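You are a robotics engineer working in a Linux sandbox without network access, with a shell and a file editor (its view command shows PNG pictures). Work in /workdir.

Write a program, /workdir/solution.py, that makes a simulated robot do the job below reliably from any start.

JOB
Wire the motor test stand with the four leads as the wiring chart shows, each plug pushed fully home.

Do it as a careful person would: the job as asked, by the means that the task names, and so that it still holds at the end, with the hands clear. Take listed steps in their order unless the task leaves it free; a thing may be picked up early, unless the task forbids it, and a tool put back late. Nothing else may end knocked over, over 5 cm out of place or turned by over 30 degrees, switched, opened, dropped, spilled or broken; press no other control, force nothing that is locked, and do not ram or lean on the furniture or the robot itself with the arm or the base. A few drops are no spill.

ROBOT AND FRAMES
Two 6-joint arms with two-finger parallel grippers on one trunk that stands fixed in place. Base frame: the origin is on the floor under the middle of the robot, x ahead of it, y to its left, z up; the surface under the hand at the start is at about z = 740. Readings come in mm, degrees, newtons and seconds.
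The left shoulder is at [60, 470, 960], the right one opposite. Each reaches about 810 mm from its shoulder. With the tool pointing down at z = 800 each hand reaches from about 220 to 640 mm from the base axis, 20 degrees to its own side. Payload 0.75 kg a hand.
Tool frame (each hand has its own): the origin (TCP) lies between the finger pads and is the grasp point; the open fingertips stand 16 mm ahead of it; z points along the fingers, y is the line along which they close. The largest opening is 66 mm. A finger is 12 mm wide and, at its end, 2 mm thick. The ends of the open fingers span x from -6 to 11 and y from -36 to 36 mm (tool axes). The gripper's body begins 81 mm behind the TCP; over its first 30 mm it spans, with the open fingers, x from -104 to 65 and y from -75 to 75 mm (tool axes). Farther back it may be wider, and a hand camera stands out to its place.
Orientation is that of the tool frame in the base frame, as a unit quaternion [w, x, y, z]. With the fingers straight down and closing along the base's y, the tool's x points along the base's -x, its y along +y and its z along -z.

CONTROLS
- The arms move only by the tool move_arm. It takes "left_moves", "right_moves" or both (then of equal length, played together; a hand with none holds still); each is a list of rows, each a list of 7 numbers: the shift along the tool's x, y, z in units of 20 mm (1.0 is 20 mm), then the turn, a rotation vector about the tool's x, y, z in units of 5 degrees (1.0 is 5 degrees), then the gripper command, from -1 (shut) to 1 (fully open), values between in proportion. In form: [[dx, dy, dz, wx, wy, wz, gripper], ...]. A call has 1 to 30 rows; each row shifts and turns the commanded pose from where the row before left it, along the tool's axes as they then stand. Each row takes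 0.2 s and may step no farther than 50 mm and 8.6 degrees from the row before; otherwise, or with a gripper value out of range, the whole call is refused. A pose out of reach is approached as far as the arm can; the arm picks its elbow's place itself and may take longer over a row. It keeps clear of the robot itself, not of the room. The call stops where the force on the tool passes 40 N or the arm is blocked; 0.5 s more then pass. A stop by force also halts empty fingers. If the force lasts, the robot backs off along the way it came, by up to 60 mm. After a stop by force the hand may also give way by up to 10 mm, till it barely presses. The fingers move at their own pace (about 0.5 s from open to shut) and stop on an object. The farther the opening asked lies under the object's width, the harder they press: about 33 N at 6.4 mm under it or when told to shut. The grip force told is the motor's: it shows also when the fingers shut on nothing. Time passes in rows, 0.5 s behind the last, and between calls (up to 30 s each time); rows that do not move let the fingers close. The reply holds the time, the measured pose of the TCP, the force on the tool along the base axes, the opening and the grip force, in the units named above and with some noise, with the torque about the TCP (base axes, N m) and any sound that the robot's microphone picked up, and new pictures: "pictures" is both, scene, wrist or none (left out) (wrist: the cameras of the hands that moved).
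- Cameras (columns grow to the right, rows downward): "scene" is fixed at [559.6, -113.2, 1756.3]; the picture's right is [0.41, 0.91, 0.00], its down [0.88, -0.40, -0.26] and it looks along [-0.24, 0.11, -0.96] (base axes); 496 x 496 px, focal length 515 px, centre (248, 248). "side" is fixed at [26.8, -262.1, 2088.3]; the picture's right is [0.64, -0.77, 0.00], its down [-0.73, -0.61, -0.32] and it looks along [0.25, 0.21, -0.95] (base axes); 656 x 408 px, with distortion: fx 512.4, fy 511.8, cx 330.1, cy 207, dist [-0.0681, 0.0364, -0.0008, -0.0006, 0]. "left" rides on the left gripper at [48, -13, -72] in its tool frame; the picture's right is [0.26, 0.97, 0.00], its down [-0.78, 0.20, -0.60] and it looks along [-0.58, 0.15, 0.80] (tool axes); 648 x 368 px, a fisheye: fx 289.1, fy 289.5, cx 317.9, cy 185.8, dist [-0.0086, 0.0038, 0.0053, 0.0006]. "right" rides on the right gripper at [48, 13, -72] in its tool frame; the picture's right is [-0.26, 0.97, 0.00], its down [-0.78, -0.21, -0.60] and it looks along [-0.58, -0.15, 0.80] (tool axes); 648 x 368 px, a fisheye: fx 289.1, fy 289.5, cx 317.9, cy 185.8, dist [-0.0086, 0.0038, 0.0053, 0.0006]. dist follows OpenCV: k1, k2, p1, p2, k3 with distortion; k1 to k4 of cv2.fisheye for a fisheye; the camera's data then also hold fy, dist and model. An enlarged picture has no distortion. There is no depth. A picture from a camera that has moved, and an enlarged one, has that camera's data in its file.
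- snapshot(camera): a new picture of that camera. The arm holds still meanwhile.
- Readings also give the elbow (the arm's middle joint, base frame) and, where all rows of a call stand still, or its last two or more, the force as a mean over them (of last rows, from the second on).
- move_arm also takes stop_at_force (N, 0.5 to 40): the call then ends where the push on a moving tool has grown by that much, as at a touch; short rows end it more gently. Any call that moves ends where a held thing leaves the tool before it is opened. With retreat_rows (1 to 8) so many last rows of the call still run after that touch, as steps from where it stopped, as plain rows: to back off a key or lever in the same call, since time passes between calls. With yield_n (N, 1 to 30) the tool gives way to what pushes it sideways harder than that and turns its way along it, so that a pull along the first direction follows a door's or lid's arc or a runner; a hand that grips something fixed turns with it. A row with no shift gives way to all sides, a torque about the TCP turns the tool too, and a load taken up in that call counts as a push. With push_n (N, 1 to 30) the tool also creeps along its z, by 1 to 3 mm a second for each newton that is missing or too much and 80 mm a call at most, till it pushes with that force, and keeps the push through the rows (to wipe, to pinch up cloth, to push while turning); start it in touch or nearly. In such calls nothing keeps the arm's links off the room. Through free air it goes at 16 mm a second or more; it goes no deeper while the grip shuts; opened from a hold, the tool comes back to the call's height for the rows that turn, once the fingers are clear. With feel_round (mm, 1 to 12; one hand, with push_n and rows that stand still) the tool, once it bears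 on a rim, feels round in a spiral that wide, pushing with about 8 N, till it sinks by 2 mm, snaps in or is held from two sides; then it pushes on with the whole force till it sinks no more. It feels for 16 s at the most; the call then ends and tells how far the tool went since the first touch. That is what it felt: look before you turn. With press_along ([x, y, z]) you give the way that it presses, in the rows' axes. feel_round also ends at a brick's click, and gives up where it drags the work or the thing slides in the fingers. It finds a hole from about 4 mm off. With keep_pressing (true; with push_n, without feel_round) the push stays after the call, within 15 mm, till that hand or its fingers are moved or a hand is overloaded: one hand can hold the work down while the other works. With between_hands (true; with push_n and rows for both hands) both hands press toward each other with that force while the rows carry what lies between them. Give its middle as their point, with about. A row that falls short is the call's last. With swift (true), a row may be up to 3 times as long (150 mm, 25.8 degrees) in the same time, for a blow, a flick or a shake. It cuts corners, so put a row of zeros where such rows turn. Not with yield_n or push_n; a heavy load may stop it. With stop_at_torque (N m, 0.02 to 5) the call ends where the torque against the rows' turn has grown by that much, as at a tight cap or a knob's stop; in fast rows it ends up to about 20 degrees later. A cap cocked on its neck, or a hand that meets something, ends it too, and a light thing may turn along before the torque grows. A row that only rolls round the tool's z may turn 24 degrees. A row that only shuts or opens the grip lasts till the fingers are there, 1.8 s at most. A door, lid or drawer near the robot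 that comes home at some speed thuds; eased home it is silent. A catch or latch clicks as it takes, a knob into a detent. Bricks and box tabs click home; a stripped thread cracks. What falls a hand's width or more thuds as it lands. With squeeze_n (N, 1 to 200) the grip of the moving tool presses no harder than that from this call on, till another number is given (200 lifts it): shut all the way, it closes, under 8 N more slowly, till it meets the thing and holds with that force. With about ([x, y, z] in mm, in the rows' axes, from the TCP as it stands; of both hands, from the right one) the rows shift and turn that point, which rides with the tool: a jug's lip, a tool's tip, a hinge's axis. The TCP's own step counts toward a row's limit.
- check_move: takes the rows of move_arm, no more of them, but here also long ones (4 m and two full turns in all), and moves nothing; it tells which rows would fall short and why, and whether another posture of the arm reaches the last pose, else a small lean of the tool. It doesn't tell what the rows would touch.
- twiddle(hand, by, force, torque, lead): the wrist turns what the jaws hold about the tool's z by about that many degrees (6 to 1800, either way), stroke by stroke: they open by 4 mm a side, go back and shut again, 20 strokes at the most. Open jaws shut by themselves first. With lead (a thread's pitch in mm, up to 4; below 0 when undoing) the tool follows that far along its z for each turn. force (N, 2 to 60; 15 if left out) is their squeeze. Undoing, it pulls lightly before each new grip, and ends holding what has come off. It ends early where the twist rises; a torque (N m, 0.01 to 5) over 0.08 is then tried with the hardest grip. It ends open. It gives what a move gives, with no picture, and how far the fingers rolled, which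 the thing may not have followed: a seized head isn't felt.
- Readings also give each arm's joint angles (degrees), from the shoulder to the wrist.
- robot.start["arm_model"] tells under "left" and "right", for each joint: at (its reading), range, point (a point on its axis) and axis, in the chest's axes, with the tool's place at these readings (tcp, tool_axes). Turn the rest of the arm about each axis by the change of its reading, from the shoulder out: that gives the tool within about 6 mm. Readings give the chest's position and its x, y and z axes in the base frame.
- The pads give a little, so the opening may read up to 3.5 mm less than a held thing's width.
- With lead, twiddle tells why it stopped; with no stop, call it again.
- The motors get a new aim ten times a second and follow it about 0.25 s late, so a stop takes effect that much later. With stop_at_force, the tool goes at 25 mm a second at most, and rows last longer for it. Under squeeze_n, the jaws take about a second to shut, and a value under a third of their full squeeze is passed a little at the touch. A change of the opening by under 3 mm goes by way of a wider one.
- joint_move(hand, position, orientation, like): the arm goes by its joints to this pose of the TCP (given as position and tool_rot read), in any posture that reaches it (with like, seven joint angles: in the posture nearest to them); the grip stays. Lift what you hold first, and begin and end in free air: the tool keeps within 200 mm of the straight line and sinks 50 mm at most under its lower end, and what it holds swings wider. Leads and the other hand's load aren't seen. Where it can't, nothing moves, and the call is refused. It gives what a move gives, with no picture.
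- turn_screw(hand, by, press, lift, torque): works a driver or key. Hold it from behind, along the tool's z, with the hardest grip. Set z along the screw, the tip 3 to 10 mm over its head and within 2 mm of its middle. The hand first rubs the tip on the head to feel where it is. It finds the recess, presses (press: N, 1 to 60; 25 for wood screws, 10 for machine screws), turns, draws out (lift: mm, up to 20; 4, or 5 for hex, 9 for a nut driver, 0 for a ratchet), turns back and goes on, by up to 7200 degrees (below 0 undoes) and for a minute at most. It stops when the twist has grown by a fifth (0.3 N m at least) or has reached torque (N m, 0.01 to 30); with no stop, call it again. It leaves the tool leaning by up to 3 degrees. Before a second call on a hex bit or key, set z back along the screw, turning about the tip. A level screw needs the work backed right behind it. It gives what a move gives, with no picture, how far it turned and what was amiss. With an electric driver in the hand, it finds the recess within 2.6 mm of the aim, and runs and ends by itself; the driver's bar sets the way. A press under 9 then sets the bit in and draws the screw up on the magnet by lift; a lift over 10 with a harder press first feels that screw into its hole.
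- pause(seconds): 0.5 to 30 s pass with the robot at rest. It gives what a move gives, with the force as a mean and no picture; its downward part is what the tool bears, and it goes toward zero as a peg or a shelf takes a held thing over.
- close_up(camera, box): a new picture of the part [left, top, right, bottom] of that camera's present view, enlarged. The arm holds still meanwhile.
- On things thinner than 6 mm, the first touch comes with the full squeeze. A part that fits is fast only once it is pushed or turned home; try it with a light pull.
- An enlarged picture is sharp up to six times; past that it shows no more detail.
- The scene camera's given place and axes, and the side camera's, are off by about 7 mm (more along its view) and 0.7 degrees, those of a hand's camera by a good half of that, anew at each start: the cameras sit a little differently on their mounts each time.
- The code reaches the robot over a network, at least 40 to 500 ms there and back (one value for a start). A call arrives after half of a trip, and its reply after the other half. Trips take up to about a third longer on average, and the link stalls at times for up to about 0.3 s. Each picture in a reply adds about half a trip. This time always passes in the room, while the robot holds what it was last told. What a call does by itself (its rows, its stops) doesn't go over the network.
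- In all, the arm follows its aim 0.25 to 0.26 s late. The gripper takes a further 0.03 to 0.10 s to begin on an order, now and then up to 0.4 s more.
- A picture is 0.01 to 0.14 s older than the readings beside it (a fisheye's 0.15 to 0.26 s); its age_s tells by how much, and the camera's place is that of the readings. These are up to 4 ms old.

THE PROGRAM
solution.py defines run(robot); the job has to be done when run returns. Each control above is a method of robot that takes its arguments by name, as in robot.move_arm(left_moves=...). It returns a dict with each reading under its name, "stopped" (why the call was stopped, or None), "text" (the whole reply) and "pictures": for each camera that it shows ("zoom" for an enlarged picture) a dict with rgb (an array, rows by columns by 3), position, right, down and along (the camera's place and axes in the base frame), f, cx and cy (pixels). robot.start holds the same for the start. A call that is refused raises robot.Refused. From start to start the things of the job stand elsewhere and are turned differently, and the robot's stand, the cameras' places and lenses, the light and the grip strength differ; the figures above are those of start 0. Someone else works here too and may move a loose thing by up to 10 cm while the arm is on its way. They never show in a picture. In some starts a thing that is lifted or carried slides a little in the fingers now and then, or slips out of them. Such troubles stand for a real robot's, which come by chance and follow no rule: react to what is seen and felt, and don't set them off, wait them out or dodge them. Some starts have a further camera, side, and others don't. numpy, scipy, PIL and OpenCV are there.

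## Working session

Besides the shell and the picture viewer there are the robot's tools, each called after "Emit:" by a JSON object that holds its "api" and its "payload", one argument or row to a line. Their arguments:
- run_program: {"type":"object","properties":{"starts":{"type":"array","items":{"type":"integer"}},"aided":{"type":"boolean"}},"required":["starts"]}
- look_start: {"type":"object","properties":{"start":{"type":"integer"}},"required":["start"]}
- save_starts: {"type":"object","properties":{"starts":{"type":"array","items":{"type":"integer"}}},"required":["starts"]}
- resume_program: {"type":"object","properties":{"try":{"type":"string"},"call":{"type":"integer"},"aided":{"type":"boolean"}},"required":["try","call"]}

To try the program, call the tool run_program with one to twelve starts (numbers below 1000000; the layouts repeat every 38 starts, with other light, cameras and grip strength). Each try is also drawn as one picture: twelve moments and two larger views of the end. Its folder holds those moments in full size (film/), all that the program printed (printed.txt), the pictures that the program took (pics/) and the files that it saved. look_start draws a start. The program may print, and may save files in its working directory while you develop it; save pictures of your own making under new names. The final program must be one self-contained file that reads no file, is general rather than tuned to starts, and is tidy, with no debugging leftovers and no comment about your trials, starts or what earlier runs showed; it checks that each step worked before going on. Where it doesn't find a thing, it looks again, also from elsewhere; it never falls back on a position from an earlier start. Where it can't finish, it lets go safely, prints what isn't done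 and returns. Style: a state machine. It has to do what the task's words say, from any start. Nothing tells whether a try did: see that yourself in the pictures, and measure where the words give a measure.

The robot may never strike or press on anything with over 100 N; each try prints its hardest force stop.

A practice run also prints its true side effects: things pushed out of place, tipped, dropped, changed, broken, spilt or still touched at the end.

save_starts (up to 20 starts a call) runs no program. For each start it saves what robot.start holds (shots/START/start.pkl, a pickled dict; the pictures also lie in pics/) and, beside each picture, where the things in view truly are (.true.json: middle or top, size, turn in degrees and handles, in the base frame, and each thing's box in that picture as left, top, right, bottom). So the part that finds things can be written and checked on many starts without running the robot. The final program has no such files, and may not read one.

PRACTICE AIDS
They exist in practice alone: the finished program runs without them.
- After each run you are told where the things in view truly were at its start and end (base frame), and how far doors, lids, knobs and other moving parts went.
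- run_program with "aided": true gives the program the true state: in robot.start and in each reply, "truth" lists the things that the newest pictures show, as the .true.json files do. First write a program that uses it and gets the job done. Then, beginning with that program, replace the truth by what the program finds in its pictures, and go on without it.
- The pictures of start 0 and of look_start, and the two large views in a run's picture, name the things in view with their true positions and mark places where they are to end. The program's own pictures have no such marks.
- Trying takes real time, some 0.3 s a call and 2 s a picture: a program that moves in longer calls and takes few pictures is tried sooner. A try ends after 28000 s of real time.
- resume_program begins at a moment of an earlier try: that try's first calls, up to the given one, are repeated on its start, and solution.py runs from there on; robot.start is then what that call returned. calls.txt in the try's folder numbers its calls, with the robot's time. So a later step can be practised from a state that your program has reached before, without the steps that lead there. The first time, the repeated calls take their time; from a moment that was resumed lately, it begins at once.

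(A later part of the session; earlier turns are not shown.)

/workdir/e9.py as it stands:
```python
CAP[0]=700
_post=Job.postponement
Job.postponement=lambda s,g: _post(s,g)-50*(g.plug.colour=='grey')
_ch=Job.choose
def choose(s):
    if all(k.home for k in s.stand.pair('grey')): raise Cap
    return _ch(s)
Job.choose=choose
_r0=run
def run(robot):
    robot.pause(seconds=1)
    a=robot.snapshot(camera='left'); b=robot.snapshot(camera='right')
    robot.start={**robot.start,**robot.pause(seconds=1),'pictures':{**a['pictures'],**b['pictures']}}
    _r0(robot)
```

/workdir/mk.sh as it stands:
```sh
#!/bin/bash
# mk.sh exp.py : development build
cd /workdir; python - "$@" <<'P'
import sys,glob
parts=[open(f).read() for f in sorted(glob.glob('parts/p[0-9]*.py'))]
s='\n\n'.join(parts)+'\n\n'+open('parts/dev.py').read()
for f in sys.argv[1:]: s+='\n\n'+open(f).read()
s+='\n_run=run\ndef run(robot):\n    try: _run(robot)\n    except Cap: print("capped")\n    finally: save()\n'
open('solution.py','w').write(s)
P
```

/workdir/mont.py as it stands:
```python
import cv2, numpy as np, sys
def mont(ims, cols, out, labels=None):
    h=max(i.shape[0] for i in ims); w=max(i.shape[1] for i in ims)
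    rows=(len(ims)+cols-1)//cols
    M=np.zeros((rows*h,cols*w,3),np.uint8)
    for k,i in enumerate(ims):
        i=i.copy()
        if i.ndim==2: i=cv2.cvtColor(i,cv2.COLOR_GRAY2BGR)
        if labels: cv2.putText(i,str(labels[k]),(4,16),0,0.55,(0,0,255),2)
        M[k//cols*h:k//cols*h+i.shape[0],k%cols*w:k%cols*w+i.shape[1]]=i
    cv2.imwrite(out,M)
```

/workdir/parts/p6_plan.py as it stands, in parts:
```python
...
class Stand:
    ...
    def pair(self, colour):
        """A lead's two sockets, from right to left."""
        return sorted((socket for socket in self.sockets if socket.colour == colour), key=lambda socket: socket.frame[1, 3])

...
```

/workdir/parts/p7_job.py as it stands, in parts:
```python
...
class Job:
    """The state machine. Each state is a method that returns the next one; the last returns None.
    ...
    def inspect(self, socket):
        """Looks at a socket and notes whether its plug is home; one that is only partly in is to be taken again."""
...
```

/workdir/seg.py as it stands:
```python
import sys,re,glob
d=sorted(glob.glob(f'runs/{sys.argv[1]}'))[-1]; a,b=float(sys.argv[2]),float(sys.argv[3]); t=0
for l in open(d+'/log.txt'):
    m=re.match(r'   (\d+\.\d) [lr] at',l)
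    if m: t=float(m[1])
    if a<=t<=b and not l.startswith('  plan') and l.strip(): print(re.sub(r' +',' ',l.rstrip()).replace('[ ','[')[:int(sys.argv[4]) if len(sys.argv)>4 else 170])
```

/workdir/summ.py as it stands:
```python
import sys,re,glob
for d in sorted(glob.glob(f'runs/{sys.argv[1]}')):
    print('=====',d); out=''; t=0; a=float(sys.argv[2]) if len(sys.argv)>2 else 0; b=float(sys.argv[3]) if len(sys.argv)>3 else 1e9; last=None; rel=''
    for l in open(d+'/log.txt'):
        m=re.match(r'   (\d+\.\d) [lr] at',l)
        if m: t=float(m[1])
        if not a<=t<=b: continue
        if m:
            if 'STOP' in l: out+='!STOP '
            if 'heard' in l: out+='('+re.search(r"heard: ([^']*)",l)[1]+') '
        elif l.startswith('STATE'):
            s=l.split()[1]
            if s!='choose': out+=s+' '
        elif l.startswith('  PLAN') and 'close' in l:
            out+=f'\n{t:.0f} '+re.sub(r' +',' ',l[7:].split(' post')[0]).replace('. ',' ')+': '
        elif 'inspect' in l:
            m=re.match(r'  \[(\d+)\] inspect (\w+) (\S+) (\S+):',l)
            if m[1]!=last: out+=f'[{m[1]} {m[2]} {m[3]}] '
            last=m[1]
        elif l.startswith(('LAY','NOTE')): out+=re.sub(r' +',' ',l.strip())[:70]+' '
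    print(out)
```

```bash
cd /workdir && sed -n 40,140p runs/037_start75/log.txt | cut -c1-200; tail -40 runs/037_start75/log.txt | cut -c1-200; ls runs/037_start75/o | head -60
```

```text
   249.8 l at [ 388.4  367.6 1059.2] 7 err [ 0.1 -2.4 -0. ] F [ 7.4 -3.7  3.3] w 65.6 g 0.0  
   252.4 l at [ 311.   371.5 1067.9] 3 err [ 1.2  1.5 -0.6] F [ 8.1 -3.   2.2] w 65.6 g 0.1  
   255.1 l at [ 308.7  370.7 1068.1] 1 err [-1.2  0.7 -0.5] F [-6.4  3.5 -4.5] w 65.6 g 0.1  
   257.1 r at [ 386.2 -121.2 1053.7] 7 err [-2.2 -1.2 -5.5] F [ -8.6 -11.   -6. ] w 65.9 g 0.2  
   259.8 r at [ 314.1 -119.1 1068.5] 3 err [ 4.3  0.9 -0.1] F [ 4.4  3.2 -2.5] w 65.9 g 0.0  
   263.3 r at [ 384.7 -370.1 1060.6] 7 err [-3.7 -0.1  1.4] F [8.2 2.8 4. ] w 65.9 g 0.1  
   266.3 r at [ 311.1 -371.1 1066.7] 4 err [ 1.3 -1.1 -1.9] F [ 0.  -1.3 -4.7] w 65.9 g 0.2  
PLUGS 
     green [245.73 288.32 743.15] 90 1.00 
     yellow [ 389.21 -411.9   746.89] -93 0.99 
     yellow [416.85  80.88 747.91] 86 0.97 
     orange [ 436.32 -232.21  748.72] -95 1.00 
     green [ 243.61 -327.4   743.67] -90 0.94 
     orange [492.94 157.36 750.1 ] 78 0.88 
     grey [480.37 242.66 748.05] 69 0.78
STATE choose
  plan green [246. 288. 743.] -> servo t0f0 left direct st -17 op 37 dep 1.3 roll 7 tilt 15 yaw 0 hind 0.0 cost 4.9 post 9.5 
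  plan yellow [ 389. -412.  747.] -> motor t0f0 right direct st -17 op 30 dep 4.3 roll 0 tilt 20 yaw 0 hind 0.0 cost 0.0 post 4.6 
  plan yellow [417.  81. 748.] -> servo t0f0 left direct st -17 op 30 dep 4.7 roll 0 tilt 15 yaw 0 hind 0.0 cost 0.3 post 4.3 
  plan orange [ 436. -232.  749.] -> motor t0f0 right direct st -17 op 35 dep 6.8 roll 0 tilt 20 yaw 0 hind 0.0 cost 0.0 post 1.5 
  plan green [ 244. -327.  744.] -> motor t0f0 right direct st -17 op 31 dep 0.0 roll -14 tilt 10 yaw 0 hind 0.0 cost 5.3 post 9.5 
  plan orange [493. 157. 750.] -> servo t0f0 left direct st -13 op 29 dep -2.7 roll -14 tilt 34 yaw 0 hind 3.4 cost 9.2 post 3.4 
  PLAN grey [480. 243. 748.] -> jog b t0f0 left direct st -17 op 35 dep 5.2 roll 0 tilt 15 yaw 0 hind 0.0 cost 0.3 post -46.7 
STATE approach
   270.7 r at [ 309.7 -369.8 1068. ] 1 err [-0.1  0.2 -0.6] F [ 1.2 -0.5 -3.7] w 65.9 g 0.1  
   272.7 l at [496.3 227.6 943.4] 7 err [-4.5 -4.1 -1.6] F [-15.6   8.1  -2.8] w 65.6 g 0.1  
  [25] grey 0.82: share 0.85 n 184 cost 0.3 [531.6 187.3 771.7] hd 1.1 [ 0.9 -1.3]
STATE choose
  plan green [246. 288. 743.] -> servo t0f0 left direct st -17 op 37 dep 1.3 roll 7 tilt 15 yaw 0 hind 0.0 cost 4.9 post 9.5 
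  plan yellow [ 389. -412.  747.] -> motor t0f0 right direct st -17 op 30 dep 4.3 roll 0 tilt 20 yaw 0 hind 0.0 cost 0.0 post 4.6 
  plan yellow [417.  81. 748.] -> servo t0f0 left direct st -17 op 30 dep 4.7 roll 0 tilt 15 yaw 0 hind 0.0 cost 0.3 post 4.3 
  plan orange [ 436. -232.  749.] -> motor t0f0 right direct st -17 op 35 dep 6.8 roll 0 tilt 20 yaw 0 hind 0.0 cost 0.0 post 1.5 
  plan green [ 244. -327.  744.] -> motor t0f0 right direct st -17 op 31 dep 0.0 roll -14 tilt 10 yaw 0 hind 0.0 cost 5.3 post 9.5 
  plan orange [493. 157. 750.] -> servo t0f0 left direct st -13 op 29 dep -2.7 roll -14 tilt 34 yaw 0 hind 3.4 cost 9.2 post 3.4 
  PLAN grey [515. 187. 771.] -> servo t0f0 left direct st -17.0 op 35 dep 4.0 roll 0.0 tilt 20 yaw 0.0 hind 0.0 cost 0.6 post -47.9 close
STATE grasp
   276.5 l at [508.7 187.  908.7] 7 err [-0.5  0.1  1.4] F [12.3 -8.  -2.1] w 51.6 g 0.1  
   277.9 l at [509.8 187.5 827.7] 4 err [0.6 0.6 0.4] F [2.5 0.4 4.3] w 51.6 g 0.0  
  [26] grey 0.98: share 0.78 n 314 cost 0.0 [531.8 187.8 774.8] hd 0.6 [ 0.9 -0.6]
   280.5 l at [508.8 187.9 826.2] 1 err [-0.4  1.  -1.2] F [ 2.9 -1.4  3.1] w 34.6 g 0.0  
   281.5 l at [509.3 186.5 801.3] 2 err [-0.1 -1.   1.6] F [ 0.5 -2.1  3.9] w 34.6 g 0.1  
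   283.3 l at [509.2 187.1 785.3] 6 err [-0.1 -0.4 -0.4] F [-0.3  0.8  2.6] w 34.6 g 0.0  
  [27] grey 0.92: share 0.80 n 318 cost 0.0 [532.  187.6 774.9] hd 0.6 [ 0.7 -0.2]
GRASP error [ 0.42  0.17 -0.39]
   285.9 l at [508.9 187.2 784.8] 1 err [-0.4 -0.3 -0.9] F [-4.   2.4  3.8] w 19.7 g 22.3  
STATE push
  [28] both: share 0.76 n 251 cost 0.0 [531.7 187.5 774.9] hd 0.0 [ 0.5 -0.2]
  [28] both: share 1.00 n 127 cost 0.0 [531.5  97.7 775.4] hd 0.6 [-0.1  0.1]
REL [11.58 -0.3  -0.26] [ 0.65 -0.26 -0.59] held [-17.15  -0.07  17.1 ] [ 0.52 -0.18 -0.51]
PRESS 0
   288.8 l at [509.1 187.2 784.9] 4 err [-0.1 -0.  -0.3] F [-6.5  3.1  2.2] w 19.7 g 21.8  
  [29] both: share 0.75 n 249 cost 0.0 [531.6 187.7 774.8] hd 0.6 [-0.1  0.2]
  [29] both: share 1.00 n 125 cost 0.0 [531.3  97.7 775.3] hd 0.5 [-0.1  0. ]
REL [11.55  0.01 -0.3 ] [0.03 0.16 0.07] held [-17.17  -0.06  17.11] [ 0.43 -0.23 -0.5 ]
PRESS 0
   291.6 l at [509.1 187.1 784.9] 4 err [-0.  -0.3 -0.1] F [-5.8  3.5  2.6] w 19.7 g 22.1  
  [30] both: share 0.75 n 249 cost 0.0 [531.6 187.6 774.8] hd 0.6 [-0.1  0.2]
  [30] both: share 1.00 n 125 cost 0.0 [531.3  97.7 775.3] hd 0.5 [-0.1 -0. ]
REL [11.53 -0.02 -0.29] [0.03 0.17 0.15] held [-17.16  -0.06  17.09] [ 0.45 -0.26 -0.49]
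PRESS 3
   294.5 l at [509.1 187.3 784.8] 4 err [-0.1 -0.2 -0.3] F [-12.5   7.1   3.9] w 19.7 g 22.0  
  [31] both: share 0.77 n 249 cost 0.0 [531.8 187.6 774.9] hd 0.6 [0.2 0. ]
  [31] both: share 1.00 n 126 cost 0.0 [531.5  97.7 775.3] hd 0.6 [-0.1  0.1]
REL [11.66 -0.07 -0.28] [ 0.24 -0.07  0.01] held [-17.17  -0.04  17.1 ] [ 0.4  -0.29 -0.46]
PRESS 6
   297.4 l at [509.3 187.5 784.8] 4 err [ 0.1  0.1 -0.4] F [-12.    2.1   4.7] w 19.7 g 21.9  
  [32] both: share 0.74 n 249 cost 0.0 [532.  187.8 774.8] hd 0.4 [0.2 0. ]
  [32] both: share 1.00 n 126 cost 0.0 [531.7  97.7 775.3] hd 0.5 [-0.1  0. ]
REL [11.61  0.12 -0.3 ] [ 0.3   0.01 -0.13] held [-17.17  -0.03  17.08] [ 0.42 -0.33 -0.43]
PRESS 9
   300.2 l at [509.5 187.6 784.9] 4 err [-0.   0.  -0.2] F [-11.5   0.5   5.1] w 19.7 g 21.5  
  [33] both: share 0.75 n 251 cost 0.0 [532.  188.1 774.8] hd 0.5 [ 0.4 -0.2]
  [33] both: share 1.00 n 126 cost 0.0 [531.7  97.7 775.2] hd 0.5 [-0.1  0. ]
REL [11.6   0.4  -0.26] [ 0.5  -0.23  0.04] held [-17.11   0.02  17.01] [ 0.52 -0.37 -0.3 ]
PRESS 10
   303.1 l at [509.5 187.7 784.7] 4 err [-0.1 -0.2 -0.4] F [-17.    1.7   6. ] w 19.7 g 22.2  
  [34] both: share 0.76 n 252 cost 0.0 [532.1 188.2 774.7] hd 0.5 [ 0.4 -0.3]
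  [34] both: share 1.00 n 126 cost 0.0 [531.9  97.7 775.1] hd 0.6 [-0.   0.1]
REL [11.66  0.41 -0.28] [ 0.42 -0.34 -0.08] held [-17.12   0.03  17.01] [ 0.47 -0.42 -0.28]
PRESS 0
   305.9 l at [509.4 187.2 784.8] 4 err [-0.2 -0.7 -0.3] F [ 1.4 -1.9  4.2] w 19.7 g 22.3  
STATE release
   307.0 l at [510.3 186.5 784.9] 1 err [ 0.7 -1.4 -0.2] F [ 1.7 -1.3  0.2] w 34.6 g 0.1  
   308.8 l at [502.7 189.5 888.1] 6 err [-2.5  2.8 -1.9] F [-0.7  0.4 -5.7] w 34.6 g 0.1  
   309.8 l at [511.8 188.4 893.1] 2 err [ 0.8  0.7 -0.2] F [-9.6  6.8 -1.3] w 65.6 g 0.0  
  [35] inspect grey -0.08 0.94: share 0.85 n 266 cost 9.9 [531.7 188.3 774.7] hd 0.8 [ 0.6 -0.1]
  [35] inspect grey -0.08 0.94: share 0.96 n 330 cost 0.0 [532.3  98.2 774.6] hd 0.9 [0.3 0.7]
STATE choose
  plan green [246. 288. 743.] -> servo t0f0 left direct st -17 op 37 dep 1.3 roll 7 tilt 15 yaw 0 hind 0.0 cost 4.9 post 9.5 
  plan yellow [ 389. -412.  747.] -> motor t0f0 right direct st -17 op 30 dep 4.3 roll 0 tilt 20 yaw 0 hind 0.0 cost 0.0 post 4.6 
  plan yellow [417.  81. 748.] -> servo t0f0 left direct st -17 op 30 dep 4.7 roll 0 tilt 15 yaw 0 hind 0.0 cost 0.3 post 4.3 
  PLAN orange [ 436. -232.  749.] -> motor t0f0 right direct st -17 op 35 dep 6.8 roll 0 tilt 20 yaw 0 hind 0.0 cost 0.0 post 1.5 
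  plan green [ 244. -327.  744.] -> motor t0f0 right direct st -17 op 31 dep 0.0 roll -14 tilt 10 yaw 0 hind 0.0 cost 5.3 post 9.5 
  plan orange [493. 157. 750.] -> servo t0f0 left direct st -13 op 29 dep -2.7 roll -14 tilt 34 yaw 0 hind 3.4 cost 9.2 post 3.4 
STATE approach
   314.0 l at [ 312.1  371.6 1070.4] 9 err [2.3 1.6 1.8] F [ 6.7 -3.7  4.4] w 65.6 g 0.1  
   316.0 r at [ 454.1 -219.3  943.3] 7 err [-1.8  0.5 -2.4] F [-11.6  -6.6  -3.6] w 65.9 g 0.1  
  [36] orange 0.91: share 0.91 n 179 cost 0.0 [ 433.6 -248.3  748.6] hd -95.0 [ 0.6 -0.6]
STATE choose
  plan green [246. 288. 743.] -> servo t0f0 left direct st -17 op 37 dep 1.3 roll 7 tilt 15 yaw 0 hind 0.0 cost 4.9 post 9.5 
  plan yellow [ 389. -412.  747.] -> motor t0f0 right direct st -17 op 30 dep 4.3 roll 0 tilt 20 yaw 0 hind 0.0 cost 0.0 post 4.6 
REL [2.24 0.28 0.04] [ 0.46  0.21 -0.09] held [-16.04   0.01  20.18] [-4.63  0.67  0.44]
PRESS 6
   664.4 l at [503.2 126.4 788.4] 4 err [ 1.2  0.2 -0.3] F [-15.5   8.    1.5] w 22.7 g 21.8  
  [122] both: share 0.81 n 262 cost 0.0 [525.8 127.6 775.4] hd 0.2 [0.1 0.1]
  [122] both: share 1.00 n 188 cost 0.0 [531.2  97.1 775.3] hd 0.7 [-0.1  0.2]
REL [4.96 0.41 0.15] [ 0.18 -0.06 -0.5 ] held [-16.01  -0.04  20.07] [-4.68  0.62  0.35]
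PRESS 9
   667.2 l at [505.3 126.5 788.1] 4 err [ 0.5  0.1 -0.5] F [-24.2  12.5   4. ] w 22.7 g 22.3  
  [123] both: share 0.78 n 262 cost 0.0 [528.  127.5 775.8] hd -0.1 [-0.1 -0.4]
  [123] both: share 1.00 n 186 cost 0.0 [531.6  97.2 775.3] hd 0.7 [-0.1  0.2]
REL [6.8  0.21 0.65] [-0.06 -0.68 -0.88] held [-16.12  -0.11  19.64] [-4.9  0.   0.2]
PRESS 11
   670.1 l at [509.2 126.7 788.5] 4 err [ 2.   0.6 -0.4] F [-24.7  10.9   2.2] w 22.7 g 22.0  ['heard: snap']
  [124] both: share 0.78 n 261 cost 0.0 [531.7 127.9 775.4] hd 0.3 [0.3 0.3]
  [124] both: share 0.99 n 183 cost 0.0 [531.4  97.2 775.3] hd 0.7 [-0.1  0.2]
REL [10.61  0.62  0.11] [ 0.38  0.09 -0.36] held [-15.95  -0.04  20.04] [-4.52  0.7   0.37]
PRESS 10
   672.9 l at [509.5 126.5 788.4] 4 err [-0.2 -0.1 -0.1] F [-18.4   4.1   4.6] w 22.7 g 22.1  
  [125] both: share 0.78 n 254 cost 0.0 [531.8 127.8 775.3] hd 0.7 [0.7 0.3]
  [125] both: share 0.99 n 181 cost 0.0 [531.6  97.2 775.2] hd 0.8 [-0.   0.2]
REL [10.64  0.53  0.11] [ 0.76  0.07 -0.16] held [-15.86   0.08  19.91] [-4.12  0.67  0.7 ]
PRESS 0
   675.7 l at [509.3 125.6 787.6] 4 err [-0.6 -1.1 -0.8] F [ 2.9 -6.5  4.8] w 22.4 g 22.1  
STATE release
   676.8 l at [512.3 125.4 788. ] 1 err [ 2.4 -1.3 -0.4] F [ 4.8 -5.3  0.9] w 37.5 g 0.0  
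   678.6 l at [504.  123.4 888.8] 6 err [-2.8  0.  -1.2] F [ 0.4  0.5 -5.7] w 37.5 g 0.1  
   679.7 l at [514.  129.9 894.3] 2 err [2.2 2.2 1.1] F [-13.   10.9  -2.1] w 65.9 g 0.0  
  [126] inspect green 0.09 0.99: share 0.84 n 246 cost 1.0 [531.9 128.  775.1] hd 0.8 [0.7 0.3]
  [126] inspect green 0.09 0.99: share 0.92 n 528 cost 0.0 [531.8  97.9 775.1] hd 0.7 [-0.1  0.7]
STATE choose
STATE survey
   683.3 l at [ 387.2  119.1 1059.9] 6 err [-1.2 -0.9  0.7] F [  9.7 -11.3   4.9] w 65.9 g 0.1  
   686.2 l at [ 310.8  120.9 1068.5] 4 err [ 1.   0.9 -0.1] F [ 3.2 -0.5 -4.6] w 65.9 g 0.1  
   689.9 l at [ 388.8  366.6 1059.7] 7 err [ 0.4 -3.4  0.4] F [ 8.3 -3.9  3.4] w 65.9 g 0.2  
   692.8 l at [ 310.6  373.  1068.1] 4 err [ 0.8  3.  -0.5] F [ 0.7  0.8 -4.2] w 65.9 g 0.1  
   695.2 l at [ 309.6  370.8 1068.3] 1 err [-0.2  0.8 -0.3] F [-6.9  4.7 -4.8] w 65.9 g 0.1  
   697.3 r at [ 386.4 -120.5 1054.9] 7 err [-2.  -0.5 -4.3] F [ -8.9 -10.6  -5.2] w 65.9 g 0.1  
   699.9 r at [ 313.3 -121.3 1067.4] 3 err [ 3.5 -1.3 -1.2] F [11.  11.2  4.5] w 65.9 g 0.0  
   703.3 r at [ 384.8 -370.1 1061.2] 7 err [-3.6 -0.1  2. ] F [7.3 3.2 3.7] w 65.9 g 0.0  
RSS 346 cpu 38.884729326
001_fingers.jpg
003_fingers.jpg
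004_jog_box.jpg
005_servo_drive.jpg
007_motor_block.jpg
008_servo_drive.jpg
009_motor_block.jpg
010_motor_block.jpg
011_motor_block.jpg
012_jog_box.jpg
013_jog_box.jpg
014_jog_box.jpg
015_servo_drive.jpg
016_servo_drive.jpg
017_survey.jpg
018_survey.jpg
019_survey.jpg
020_survey.jpg
021_survey.jpg
022_survey.jpg
023_survey.jpg
024_survey.jpg
025_grey_0.82.jpg
026_grey_0.98.jpg
027_grey_0.92.jpg
028_both.jpg
029_both.jpg
030_both.jpg
031_both.jpg
032_both.jpg
033_both.jpg
034_both.jpg
035_inspect_grey_-0.08_0.94.jpg
036_orange_0.91.jpg
037_orange_0.99.jpg
038_orange_0.98.jpg
039_held.jpg
040_both.jpg
041_both.jpg
042_both.jpg
043_both.jpg
044_both.jpg
045_both.jpg
046_both.jpg
047_both.jpg
048_both.jpg
049_both.jpg
050_inspect_orange_0.03_0.89.jpg
051_orange_0.88.jpg
052_orange_0.82.jpg
053_orange_0.88.jpg
054_held.jpg
055_both.jpg
056_both.jpg
057_both.jpg
058_both.jpg
059_both.jpg
060_both.jpg
061_both.jpg
062_both.jpg
```

```bash
cd /workdir && cat >> e9.py <<'E'
_sv=Job.survey
_first=[1]
def survey(s):
    if _first:
        _first.clear()
        for k in s.stand.pair('grey'): s.inspect(k)
        s.plugs=[]
    return _sv(s)
Job.survey=survey
E
./mk.sh e9.py && python -c "import solution"
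```

```text
(no output)
```

Emit:
{"api": "resume_program", "payload": {
  "try": "036_start75",
  "call": 137
}}

```text
start 75: the program ran to its end; ended at 702 s after 385 calls; force stops 0; side effects: none; picture: runs/038_start75/film.png
truly, at the start (base frame, mm): orange lead middle [456.0, -39.0, 745.0]; orange plug middle [493.0, 161.0, 750.0], turned -13.0 degrees; orange plug middle [428.0, -240.0, 750.0], turned 174.0 degrees; grey lead middle [432.0, 61.0, 744.0]; grey plug middle [465.0, 240.0, 748.0], turned -11.0 degrees; grey plug middle [384.0, -115.0, 748.0], turned 160.0 degrees; yellow lead middle [402.0, -167.0, 743.0]; yellow plug middle [415.0, 85.0, 748.0], turned -4.0 degrees; yellow plug middle [382.0, -419.0, 748.0], turned 176.0 degrees; green lead middle [243.0, -21.0, 743.0]; green plug middle [245.0, 292.0, 747.0], turned -1.0 degrees; green plug middle [237.0, -333.0, 747.0], turned 179.0 degrees
truly, at the end (base frame, mm): orange lead middle [358.0, -68.0, 753.0]; orange plug middle [274.0, 107.0, 750.0], turned 11.0 degrees; orange plug middle [519.0, -155.0, 776.0], turned -90.0 degrees; grey lead middle [427.0, 161.0, 752.0]; grey plug middle [427.0, 240.0, 750.0], turned 11.0 degrees; grey plug middle [518.0, 185.0, 776.0], turned -90.0 degrees; yellow lead middle [402.0, -167.0, 743.0]; yellow plug middle [413.0, 86.0, 748.0], turned -2.0 degrees; yellow plug middle [381.0, -419.0, 748.0], turned 176.0 degrees; green lead middle [243.0, -21.0, 743.0]; green plug middle [245.0, 292.0, 747.0], turned -1.0 degrees; green plug middle [237.0, -333.0, 747.0], turned 179.0 degrees; wiring chart middle [768.0, 62.0, 873.0], turned -91.0 degrees
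capped
```

```bash
cd /workdir && python summ.py '038*' | cut -c1-320 | head -50; python seg.py 038_start75 280 480 170
```

```text
===== runs/038_start75
prepare find_devices survey [17 grey -0.13] [18 grey 0.02] [19 grey 5.87] [20 grey 5.46] approach 
285 grey [479 240 748.] -> jog b t0f0 left SHIFT st -42.5 op 17 dep 5.0 roll -26 tilt 14 yaw 0 hind 0.0 cost 17.0: grasp lift lay_down LAY at [484.49 256.14 747.9 ] 69.93365658702355 approach 
311 grey [479 239 748.] -> jog b t1f0 left SHIFT st -17 op 31 dep 8.0 roll 0 tilt 0 yaw 0 hind 0.0 cost 17.9: grasp lift lay_down LAY at [415. 224.15 750.5 ] 129.00135061210787 approach 
342 grey [420 222 748.] -> jog b t2f0 left SHIFT st -42.5 op 17 dep 5.0 roll -26 tilt -14 yaw 180 hind 0.0 cost 16.9: grasp lift lay_down LAY at [416.89 238.53 747.98] 99.78488963047128 approach 
365 grey [414 226 747.] -> jog b t3f0 left SHIFT st -17 op 31 dep 8.0 roll 0 tilt 0 yaw 0 hind 0.0 cost 17.9: grasp lift lay_down LAY at [415. 188.59 750.5 ] 99.21922945907264 approach 
393 grey [401 190 751.] -> jog b t4f0 left SHIFT st -17 op 31 dep 8.0 roll 0 tilt 0 yaw 0 hind 0.0 cost 17.9: grasp lift lay_down LAY at [415. 179.94 750.5 ] 104.55110765073529 approach 
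423 grey [406 178 750.] -> jog b t5f0 left SHIFT st -42.5 op 23 dep 3.5 roll 26 tilt -14 yaw 180 hind 0.0 cost 15.0: grasp lift lay_down LAY at [415. 267.83 750.5 ] 130.0422990671952 approach 
449 grey [443 259 747.] -> jog b t6f0 left SHIFT st -17 op 31 dep 8.0 roll 0 tilt 0 yaw 0 hind 0.0 cost 17.9: grasp lift lay_down LAY at [415. 271.65 750.5 ] 119.07768706072561 approach 
478 grey [425 254 747.] -> jog b t7f0 left SHIFT st -17 op 31 dep 8.0 roll 0 tilt 0 yaw 0 hind 0.0 cost 17.9: grasp lift lay_down LAY at [415. 216.63 750.5 ] 94.2051943409814 approach 
507 grey [422 223 747.] -> jog b t8f0 left SHIFT st -17 op 31 dep 8.0 roll 0 tilt 0 yaw 0 hind 0.0 cost 17.9: grasp lift lay_down LAY at [415. 186.07 750.5 ] 115.82584376740849 approach 
537 grey [421 199 749.] -> jog b t9f0 left SHIFT st -17 op 31 dep 8.0 roll 0 tilt 0 yaw 0 hind 0.0 cost 17.9: grasp lift lay_down LAY at [415. 262.32 750.5 ] 113.34495005277084 approach approach 
573 orange [ 435 -231 749.] -> motor t0f0 right direct st -17 op 35 dep 6.8 roll 0 tilt 20 yaw 0 hind 0.0 cost 0.0: grasp lift carry align push (snap) release [72 orange 0.08] approach 
639 orange [476 140 749.] -> servo t0f0 left direct st -13 op 35 dep 5.7 roll 0 tilt 34 yaw 0 hind 0.0 cost 1.2: grasp lift lay_down LAY at [415. -0.41 750.5 ] -5.87295696487989 approach survey approach 
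 282.9 r at [309.5 -370.2 1068.6] 1 err [-0.3 -0.2 0. ] F [9.2 2.4 3.5] w 65.9 g 0.0
 285.0 l at [494.9 228.4 942.8] 7 err [-4. -4.3 -4.5] F [-14.1 8.5 -3.2] w 65.6 g 0.0
 [29] grey 0.83 on side: share 0.85 n 165 cost 0.0 [484.5 256.1 748.3] hd 69.9 [90. -1.2]
STATE choose
 PLAN grey [479. 240. 748.] -> jog b t0f0 left SHIFT st -42.5 op 17 dep 5.0 roll -26 tilt 14 yaw 0 hind 0.0 cost 17.0 post -53.0 close
STATE grasp
 290.9 l at [446.7 221.2 880.4] 18 err [1. 0.3 2.6] F [8.1 -7.2 -2.1] w 51.6 g 0.0
 292.5 l at [445.3 220.7 799.3] 4 err [-0.5 -0.2 1.5] F [1. 0. 3.] w 51.6 g 0.1
 [30] grey 0.90 on side: share 0.91 n 285 cost 0.0 [481.7 258.3 749.4] hd 69.7 [89.9 -0.7]
 295.0 l at [445.3 221.1 798.7] 1 err [-0.4 0.1 0.9] F [2.2 -1.6 4. ] w 16.5 g 0.0
 296.0 l at [453.8 218.1 771.3] 2 err [-1.8 -0.4 0. ] F [-5.9 4.5 3.9] w 16.5 g 0.1
 297.7 l at [461.5 216.1 759.1] 5 err [0.2 -0.3 0.5] F [-9.7 7.2 8.9] w 17.0 g 1.1
GRASP error [-0.21 -0.34 0.48]
 298.7 l at [462.1 216. 757.5] 1 err [0.8 -0.4 -1.2] F [-6. 4.6 5.4] w 2.2 g 22.6
STATE lift
 300.2 l at [434. 216.8 813.2] 4 err [0.8 0.8 -0. ] F [7.3 -5.7 -6.4] w 2.2 g 21.9
STATE lay_down
LAY at [484.49 256.14 747.9 ] 69.93365658702355
 302.1 l at [464.2 214.4 773.7] 6 err [-0.6 0.5 0.5] F [-6. 5.7 5. ] w 2.2 g 22.1
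 303.8 l at [464. 213.3 760.7] 5 err [-0.8 -0.6 -0.5] F [-6.1 4.9 4.7] w 2.2 g 22.4
 304.6 l at [464.9 212.1 760.7] 1 err [0.1 -1.8 -0.5] F [-4.3 3.8 4.3] w 16.2 g 0.0
 306.6 l at [450.1 214.3 888.4] 7 err [-1.3 1.2 -1.6] F [0.5 0.6 -6.7] w 16.2 g 0.0
STATE approach
 310.8 l at [499.7 228.2 943.5] 18 err [0.8 -0.8 -1.4] F [-15.1 8.1 -2.7] w 65.9 g 0.0
 [31] grey 0.89 on side: share 0.89 n 150 cost 24.3 [484.6 254.8 748.6] hd 69.4 [89.5 -2.4]
STATE choose
 PLAN grey [479. 239. 748.] -> jog b t1f0 left SHIFT st -17 op 31 dep 8.0 roll 0 tilt 0 yaw 0 hind 0.0 cost 17.9 post -53.0 close
STATE grasp
 316.0 l at [477.3 239.2 881.6] 14 err [-1.3 0.2 0.8] F [11.2 -7.7 -2.3] w 52.1 g 0.1
 317.5 l at [478.7 239.2 803.1] 4 err [0.1 0.3 2.4] F [1.3 -1.7 3.9] w 52.1 g 0.0
 [32] grey 0.90 on side: share 0.84 n 273 cost 24.4 [482.5 258.5 749.3] hd 69.4 [90.4 -1.8]
 320.0 l at [478. 239.3 801.3] 1 err [-0.6 0.4 0.5] F [-2.9 0.6 2.3] w 31.1 g 0.1
 321.1 l at [476.5 241. 771.9] 2 err [-0. -1.6 1.3] F [1.6 -1.9 3.9] w 31.1 g 0.0
 322.9 l at [474.4 244.2 755.2] 6 err [-2.1 1.6 -1.4] F [-4.8 1.7 3. ] w 31.1 g 0.1
 [33] grey 0.95 on side: share 0.82 n 340 cost 0.0 [482.6 258.5 749.6] hd 69.4 [90.4 -1.7]
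 325.6 l at [478.5 242.2 756.2] 3 err [2. -0.3 -0.4] F [11.4 -5.5 -5.1] w 31.1 g 0.0
GRASP error [0.37 -1.96 -0.44]
 326.7 l at [477.8 242.4 756.3] 1 err [1.3 -0.2 -0.3] F [4. -0.8 0. ] w 16.2 g 21.9
STATE lift
 328.1 l at [474.6 233.6 816.7] 4 err [0.4 0.5 -1.6] F [-0.3 1.4 -6.4] w 16.2 g 22.3
STATE lay_down
LAY at [415. 224.15 750.5 ] 129.00135061210787
 331.6 l at [426.2 210.4 775.4] 14 err [0.7 -0.8 4.2] F [1.5 0.3 3.1] w 16.2 g 22.0
 333.4 l at [425.1 209.9 758.2] 6 err [-0.4 -1.3 -0.9] F [0.5 0.1 4. ] w 16.2 g 21.9
 334.4 l at [425.4 210.4 758. ] 1 err [-0.1 -0.8 -1.1] F [1.3 -0.2 2.8] w 31.3 g 0.1
 336.5 l at [425.3 210. 887.7] 7 err [-0.1 -0.3 -2.3] F [-0.6 0.5 -5.4] w 31.3 g 0.1
STATE approach
 341.9 l at [445.2 198.6 947.9] 24 err [0.7 1.1 0.4] F [-12.7 8.9 -2.9] w 65.9 g 0.0
 [34] grey 0.86 on side: share 0.93 n 175 cost 0.0 [416.9 238.5 747.8] hd 99.8 [89.8 0.5]
STATE choose
 PLAN grey [420. 222. 748.] -> jog b t2f0 left SHIFT st -42.5 op 17 dep 5.0 roll -26 tilt -14 yaw 180 hind 0.0 cost 16.9 post -53.0 close
STATE grasp
 345.8 l at [400.5 189.2 879.4] 8 err [-0.2 0.5 1.5] F [6.8 -10.1 -2.8] w 52.1 g 0.0
 347.2 l at [401.6 188.9 799.6] 4 err [0.8 0.2 1.7] F [2. -1.9 4.6] w 52.1 g 0.0
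 [35] grey 0.93 on side: share 0.90 n 325 cost 0.0 [414.4 234.7 747.3] hd 99.7 [89.5 0.2]
 349.7 l at [400.4 189.3 797.5] 1 err [-0.4 0.6 -0.4] F [-2.3 3.6 2.6] w 17.0 g 0.1
 350.8 l at [411.7 187.9 770.1] 2 err [0.2 0.7 0.8] F [-6.1 7.1 3.9] w 17.0 g 0.0
 352.4 l at [417.2 187.3 757.8] 5 err [-0.4 -1. 1. ] F [-8. 7.6 7.6] w 17.3 g 0.1
 353.6 l at [417.3 187.3 757.7] 3 err [-0.3 -1. 0.9] F [-5.6 5.6 8. ] w 17.3 g 0.5
GRASP error [-0.91 0.49 0.86]
 354.6 l at [418.3 186.9 756.3] 1 err [0.7 -1.3 -0.5] F [-5.5 6.7 4.4] w 2.4 g 21.7
STATE lift
 356.1 l at [395.5 173.4 810.4] 4 err [2.3 1. -1.6] F [6.5 -8.8 -5.9] w 2.4 g 21.9
STATE lay_down
LAY at [416.89 238.53 747.98] 99.78488963047128
 358.0 l at [419.5 192.1 774. ] 6 err [-1.3 1.4 0.8] F [-5.4 7.1 4.5] w 2.4 g 21.9
 359.6 l at [420.8 190.5 761.5] 5 err [0.1 -0.2 0.3] F [-6.4 7.9 3.9] w 2.4 g 21.8
 360.7 l at [421.7 189.6 761.3] 1 err [0.9 -1.1 0.1] F [-5.9 6.3 4.4] w 16.5 g 0.1
 362.7 l at [407.8 183.5 888.1] 7 err [-1.6 -0.1 -1.9] F [-0.7 0.7 -5.4] w 16.5 g 0.0
STATE approach
 365.0 l at [440.2 208. 945.6] 8 err [1.3 -0.7 0.7] F [-10.7 7.7 -1.8] w 65.9 g 0.0
 [36] grey 0.81 on side: share 0.94 n 173 cost 0.1 [411. 243.1 747.3] hd 99.4 [90. 0.1]
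STATE choose
 PLAN grey [414. 226. 747.] -> jog b t3f0 left SHIFT st -17 op 31 dep 8.0 roll 0 tilt 0 yaw 0 hind 0.0 cost 17.9 post -53.0 close
STATE grasp
 371.4 l at [412.1 227. 882.1] 20 err [-1.7 0.7 1.9] F [9. -6.7 -0.8] w 52.1 g 0.1
 372.8 l at [414.1 225.8 801.8] 4 err [0.2 -0.5 1.5] F [1.5 -1.1 3.5] w 52.1 g 0.1
 [37] grey 0.89 on side: share 0.83 n 302 cost 0.1 [407.3 247.3 748.6] hd 99.4 [90.2 0.3]
 375.2 l at [413.8 227.1 800.2] 1 err [0. 0.8 -0.1] F [2.3 -1.5 2. ] w 31.1 g 0.0
 376.2 l at [410.3 229.1 771.9] 2 err [0.3 -1.5 1.2] F [1.9 -1.3 2.8] w 31.1 g 0.1
 378.1 l at [409.2 230.5 756.6] 6 err [-0.8 -0.1 -0.1] F [0.2 -0.9 3.2] w 31.1 g 0.0
 [38] grey 0.88 on side: share 0.81 n 336 cost 25.3 [407.3 247.4 748.4] hd 99.4 [90.2 0.4]
GRASP error [0.72 0.73 -0.12]
 380.7 l at [409.7 230.5 756.1] 1 err [-0.4 -0. -0.6] F [2. -2.8 5.1] w 15.9 g 22.0
STATE lift
 382.1 l at [411.1 221.9 815.3] 4 err [-0.2 1.2 -2.8] F [-0.7 1.4 -5.8] w 15.9 g 21.2
STATE lay_down
LAY at [415. 188.59 750.5 ] 99.21922945907264
 384.0 l at [417.5 172.5 773.1] 6 err [-0.2 0.7 2.3] F [-0.6 2. 3.7] w 15.9 g 21.8
 385.6 l at [418.2 171.7 759.2] 5 err [0.5 -0.1 0.4] F [-7.2 6.1 3.3] w 15.9 g 22.3
 386.6 l at [418. 170. 759.3] 1 err [0.3 -1.9 0.5] F [-3.6 3.6 2.7] w 30.8 g 0.0
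 388.6 l at [417.1 170.7 886.6] 7 err [-0.8 0.7 -3.4] F [0.3 0. -5.6] w 31.1 g 0.2
STATE approach
 393.3 l at [436.7 157.4 947.9] 20 err [1.2 0.5 0.4] F [-11.8 8.9 -2.9] w 65.9 g 0.1
 [39] grey 0.85 on side: share 0.84 n 192 cost 8.2 [396.1 206.8 749.9] hd 105.1 [105.1 3.2]
STATE choose
 PLAN grey [401. 190. 751.] -> jog b t4f0 left SHIFT st -17 op 31 dep 8.0 roll 0 tilt 0 yaw 0 hind 0.0 cost 17.9 post -53.0 close
STATE grasp
 399.7 l at [400.3 190.4 886.2] 21 err [-0.2 -0. 2. ] F [9.8 -7.8 -2. ] w 52.1 g 0.1
 401.1 l at [399.8 190.7 806.5] 4 err [-0.7 0.3 2.3] F [0.3 -1.4 3.5] w 52.1 g 0.0
 [40] grey 0.91 on side: share 0.80 n 292 cost 8.2 [392.3 211.5 750.3] hd 105.0 [105.1 3.5]
 403.6 l at [399.8 191.7 804.9] 1 err [-0.7 1.3 0.6] F [3.4 -2.3 3. ] w 31.1 g 0.2
 404.6 l at [397.1 193.7 775.5] 2 err [0.3 -1.4 1.7] F [0.1 -1.5 4. ] w 31.1 g 0.1
 406.5 l at [395.5 195.1 758.3] 6 err [-1.2 -0. -1.5] F [-0.7 -1. 4. ] w 31.1 g 0.1
 [41] grey 0.92 on side: share 0.84 n 331 cost 4.8 [392.2 211.3 750.3] hd 104.9 [105. 3.6]
 409.2 l at [396.9 194.5 759.3] 3 err [0.2 -0.6 -0.5] F [-2.3 1.2 -4.7] w 31.1 g 0.0
GRASP error [-0.62 -0.01 -0.5 ]
 410.2 l at [397.9 193.7 759.3] 1 err [1.2 -1.5 -0.4] F [2.3 -2.2 0.3] w 16.2 g 21.8
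STATE lift
 411.6 l at [399.5 186.8 818.5] 4 err [-1. 2.9 -2.9] F [0.6 1.8 -5.9] w 16.2 g 22.1
STATE lay_down
LAY at [415. 179.94 750.5 ] 104.55110765073529
 413.3 l at [418.8 162.6 772.3] 5 err [-0.9 0.7 1.3] F [-2.6 2.6 2.9] w 16.2 g 21.8
 414.9 l at [419.7 161.1 758.5] 5 err [0. -0.7 -0.5] F [-2.6 1.4 2.8] w 16.2 g 22.1
 415.9 l at [420.2 161. 758.4] 1 err [0.5 -0.9 -0.6] F [-2.6 0.9 4.1] w 31.3 g 0.2
 418.0 l at [421. 160.2 889.3] 7 err [0.7 -0.8 -0.7] F [-0.8 0.4 -4.8] w 31.3 g 0.0
STATE approach
 422.8 l at [438.5 149.2 946.7] 21 err [1.6 0.8 -0.8] F [-13.4 11.8 -3. ] w 65.9 g 0.1
 [42] grey 0.86 on side: share 0.85 n 181 cost 0.7 [403.3 195.1 748.6] hd 100.1 [95.1 4.3]
STATE choose
 PLAN grey [406. 178. 750.] -> jog b t5f0 left SHIFT st -42.5 op 23 dep 3.5 roll 26 tilt -14 yaw 180 hind 0.0 cost 15.0 post -53.0 close
STATE grasp
 426.9 l at [436. 157.1 884.6] 8 err [0.9 -1.9 0.5] F [-16.4 11.9 -0.7] w 52.1 g 0.0
 428.3 l at [433.9 158.6 805.9] 4 err [-1.2 -0.4 1.8] F [1. -2.2 3.6] w 52.1 g 0.1
 [43] grey 0.74 on side: share 0.76 n 305 cost 0.8 [400.4 192.8 747.9] hd 100.2 [95.3 4.4]
 431.3 l at [432.9 159.7 803.5] 1 err [-2.3 0.6 -0.6] F [-7.8 4.7 2. ] w 23.0 g 0.1
 432.3 l at [419.6 151.2 778.9] 2 err [0.3 -0.6 3. ] F [1.5 -1.1 2.3] w 23.0 g 0.1
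 434.1 l at [413.9 150.4 762.1] 6 err [0.4 0.9 -1.2] F [-2.3 3. 2.7] w 23.0 g 0.1
 435.4 l at [414.1 148.6 763.4] 3 err [0.6 -0.8 0.1] F [-13. 10.9 4. ] w 23.0 g 0.2
GRASP error [-0.94 -0.47 -0.02]
 436.4 l at [414.3 148.4 763.3] 1 err [0.8 -1. -0. ] F [-12.4 12. 2.6] w 2.4 g 21.6
STATE lift
 437.8 l at [441.6 148.3 818.1] 4 err [-0.3 -0.4 -1.6] F [-15.2 11.7 1.1] w 2.4 g 21.9
STATE lay_down
LAY at [415. 267.83 750.5 ] 130.0422990671952
 441.9 l at [436.5 227.6 774.8] 17 err [-1.9 2.1 2.8] F [-5.7 7.3 3.9] w 2.4 g 21.9
 443.8 l at [439.1 225.2 759.9] 6 err [0.7 -0.3 -0.2] F [-5.7 8.4 4.6] w 2.4 g 22.4
 444.8 l at [439.8 224.5 760.2] 1 err [1.4 -1. 0.1] F [-5.7 7.6 5.2] w 16.5 g 0.0
 446.8 l at [425.1 207.1 887. ] 7 err [-0.1 0.6 -3. ] F [0.4 1.5 -6.5] w 16.5 g 0.0
STATE approach
 449.0 l at [446.2 243.3 947.6] 8 err [0.4 0.2 0.1] F [-0.5 -0.7 -6.3] w 65.9 g 0.0
 [44] grey 0.87 on side: share 0.90 n 168 cost 24.7 [443.5 275.9 747. ] hd 88.5 [89.7 0.8]
STATE choose
 PLAN grey [443. 259. 747.] -> jog b t6f0 left SHIFT st -17 op 31 dep 8.0 roll 0 tilt 0 yaw 0 hind 0.0 cost 17.9 post -53.0 close
STATE grasp
 454.9 l at [441.6 257.8 881.9] 18 err [-1.4 -1.1 1.7] F [11.1 -5.8 -1.1] w 52.1 g 0.1
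 456.3 l at [442.4 258.5 802. ] 4 err [-0.7 -0.4 1.7] F [1.7 -1.1 3. ] w 52.1 g 0.1
 [45] grey 0.90 on side: share 0.81 n 301 cost 28.1 [439.6 280. 747.9] hd 89.1 [92.1 0. ]
 458.8 l at [442.6 259.2 801. ] 1 err [-0.5 0.4 0.7] F [2.5 -1.1 3.2] w 31.1 g 0.1
 459.8 l at [439.2 260.9 770.6] 2 err [-0.1 -2.2 0.7] F [2.2 -2. 2.8] w 31.1 g 0.1
 461.5 l at [439.1 263.3 756.4] 5 err [-0.2 0.2 0.5] F [2.2 -0.9 3. ] w 31.1 g 0.1
 [46] grey 0.90 on side: share 0.80 n 339 cost 25.3 [440. 280.1 748.1] hd 88.7 [90.2 0.3]
GRASP error [0.95 0.4 0.63]
 464.1 l at [438.8 263.9 754.9] 1 err [-0.6 0.8 -0.9] F [3.4 -3. 6.6] w 15.9 g 21.8
STATE lift
 465.6 l at [437.5 255.5 815.3] 4 err [-1. 1.6 -1.6] F [-0.1 0.3 -5.6] w 15.9 g 21.8
STATE lay_down
LAY at [415. 271.65 750.5 ] 119.07768706072561
 468.1 l at [424.8 255.7 773.6] 9 err [1.9 -1.8 3.1] F [2.8 1. 3.3] w 16.2 g 21.6
 469.9 l at [423. 256.9 757.7] 6 err [0.1 -0.6 -0.8] F [1.4 -1.4 3.1] w 16.2 g 21.5
 470.9 l at [423. 257.7 757.6] 1 err [0.1 0.2 -1. ] F [1.1 -1.5 1.5] w 31.1 g 0.1
 473.0 l at [423.2 259. 887.9] 7 err [0.2 1.3 -2.1] F [-0.8 0.3 -5.2] w 31.1 g 0.0
STATE approach
 478.0 l at [443.8 245.1 947.4] 22 err [0.6 0.1 -0.1] F [-10.9 6.1 -2.3] w 65.9 g 0.1
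 [47] grey 0.88 on side: share 0.89 n 166 cost 0.1 [423.9 271.1 746.7] hd 94.5 [89.8 -0. ]
STATE choose
 PLAN grey [425. 254. 747.] -> jog b t7f0 left SHIFT st -17 op 31 dep 8.0 roll 0 tilt 0 yaw 0 hind 0.0 cost 17.9 post -53.0 close
STATE grasp
```

```bash
cd /workdir && cat t16.py; cat t15.py; cat ov.py; cat ed.py; grep -n "calibrated" runs/038_start75/log.txt; ls runs | tail -15
```

```text
exec(open('dv.py').read())
import types,collections
def log(*a): pass
st=pickle.load(open('shots/11/start.pkl','rb'))
rob=types.SimpleNamespace(start=st)
hands=[Hand(rob,s) for s in('left','right')]
stand=Stand({'jog box':standing(478,321,0),'servo drive':standing(478,95,0),'motor block':standing(477,-215,0)})
stand.pair('grey')[0].home=True
sock=stand.pair('grey')[1]
plug=Plug('grey',Fit(pose([335.4,281.9,749],96.6*Z)@pose(turn=90*X),None,None),None,True)
for roll in(-42,34,42):
  for yaw in (0,180):
    g=Grip(plug,sock,hands[0],0,17,-42,3.7,roll,yaw,False)
    h=hands[0]; q=h.chain.posture(g.tool(plug.frame)); print(roll,yaw,q)
    if q is None: continue
    h.joints=q; h.tool=h.chain.forward(q)[0]
    for turn in range(-90,91,30):
        fr=pose([340,257,750],(96.6+turn)*Z)@pose(turn=np.clip(g.turnover,-50-roll,50-roll)*X); t=fr@inv(g.held())
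        print('    ',turn,h.chain.posture(t),round(pose_cost(stand,h,t,16,20)[0],1),round(h.chain.spare_reach(t)),round(stand.clearance(t,16)))
exec(open('dv.py').read())
def show(*a): pass
import re
for run in sorted(glob.glob('runs/030*')):
    LOG,_=load(run[5:]); out=[]; t=time.time(); n=0
    for i,e in enumerate(LOG):
        for tag,fr,sh in e['fits']:
            if re.match(r'(grey|green) ',tag):
                p=plug_near(picture_of(e),tag.split()[0],fr,20,[]); n+=1
                if p is None or p.on_side or 'side' in tag or 12<p.roll<168: out.append(f"{i}:{tag[:3]}{'S' if 'side' in tag else ''} {sh:.2f}->"+('None' if p is None else f'{p.roll:.0f}/{p.fit.share():.2f}'))
    print(run,n,'%.1f'%((time.time()-t)/n),out)
import sys,glob,cv2
from mont import mont
run=sys.argv[1]; a=int(sys.argv[2]) if len(sys.argv)>2 else 0; b=int(sys.argv[3]) if len(sys.argv)>3 else 9999; size=int(sys.argv[4]) if len(sys.argv)>4 else 380
d=sorted(glob.glob(f'/workdir/runs/{run}'))[-1]
fs=[f for f in sorted(glob.glob(d+'/o/*.jpg')) if a<=int(f.split('/')[-1].split('_')[0])<=b and (len(sys.argv)<6 or sys.argv[5] in f)]
mont([cv2.resize(cv2.imread(f),(size,size),interpolation=cv2.INTER_AREA) for f in fs],min(len(fs),1600//size),'/workdir/v/a.png',[f.split('/')[-1][:-4] for f in fs]); print(d,len(fs))
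def edit(f,*pairs):
    f='/workdir/parts/'+[x for x in __import__('os').listdir('/workdir/parts') if x.startswith(f)][0]
    p=open(f).read()
    for a,b in zip(pairs[::2],pairs[1::2]):
        assert p.count(a)==1,(p.count(a),a)
        p=p.replace(a,b)
    open(f,'w').write(p)
def between(f,a,b):
    f='/workdir/parts/'+[x for x in __import__('os').listdir('/workdir/parts') if x.startswith(f)][0]
    p=open(f).read(); assert p.count(a)==1,a
    i=p.index(a); return p[i:p.index(b,i+1)]
36:calibrated [  -1.02    0.15    0.17    1.49    1.12    2.1     0.8     0.21    0.08   -1.21   -1.4     0.79  527.86  324.26    0.82  530.53   98.22    0.89  533.87 -212.3     0.72] rms 0.5686907721854696 9
031_start49
032_start49
033_start49
034_start49
035_start49
036_start72
036_start74
036_start75
036_start76
036_start80
036_start84
036_start86
036_start99
037_start75
038_start75
```

```bash
cd /workdir && python ov.py 038_start75 29 47 330
```

```text
/workdir/runs/038_start75 19
```

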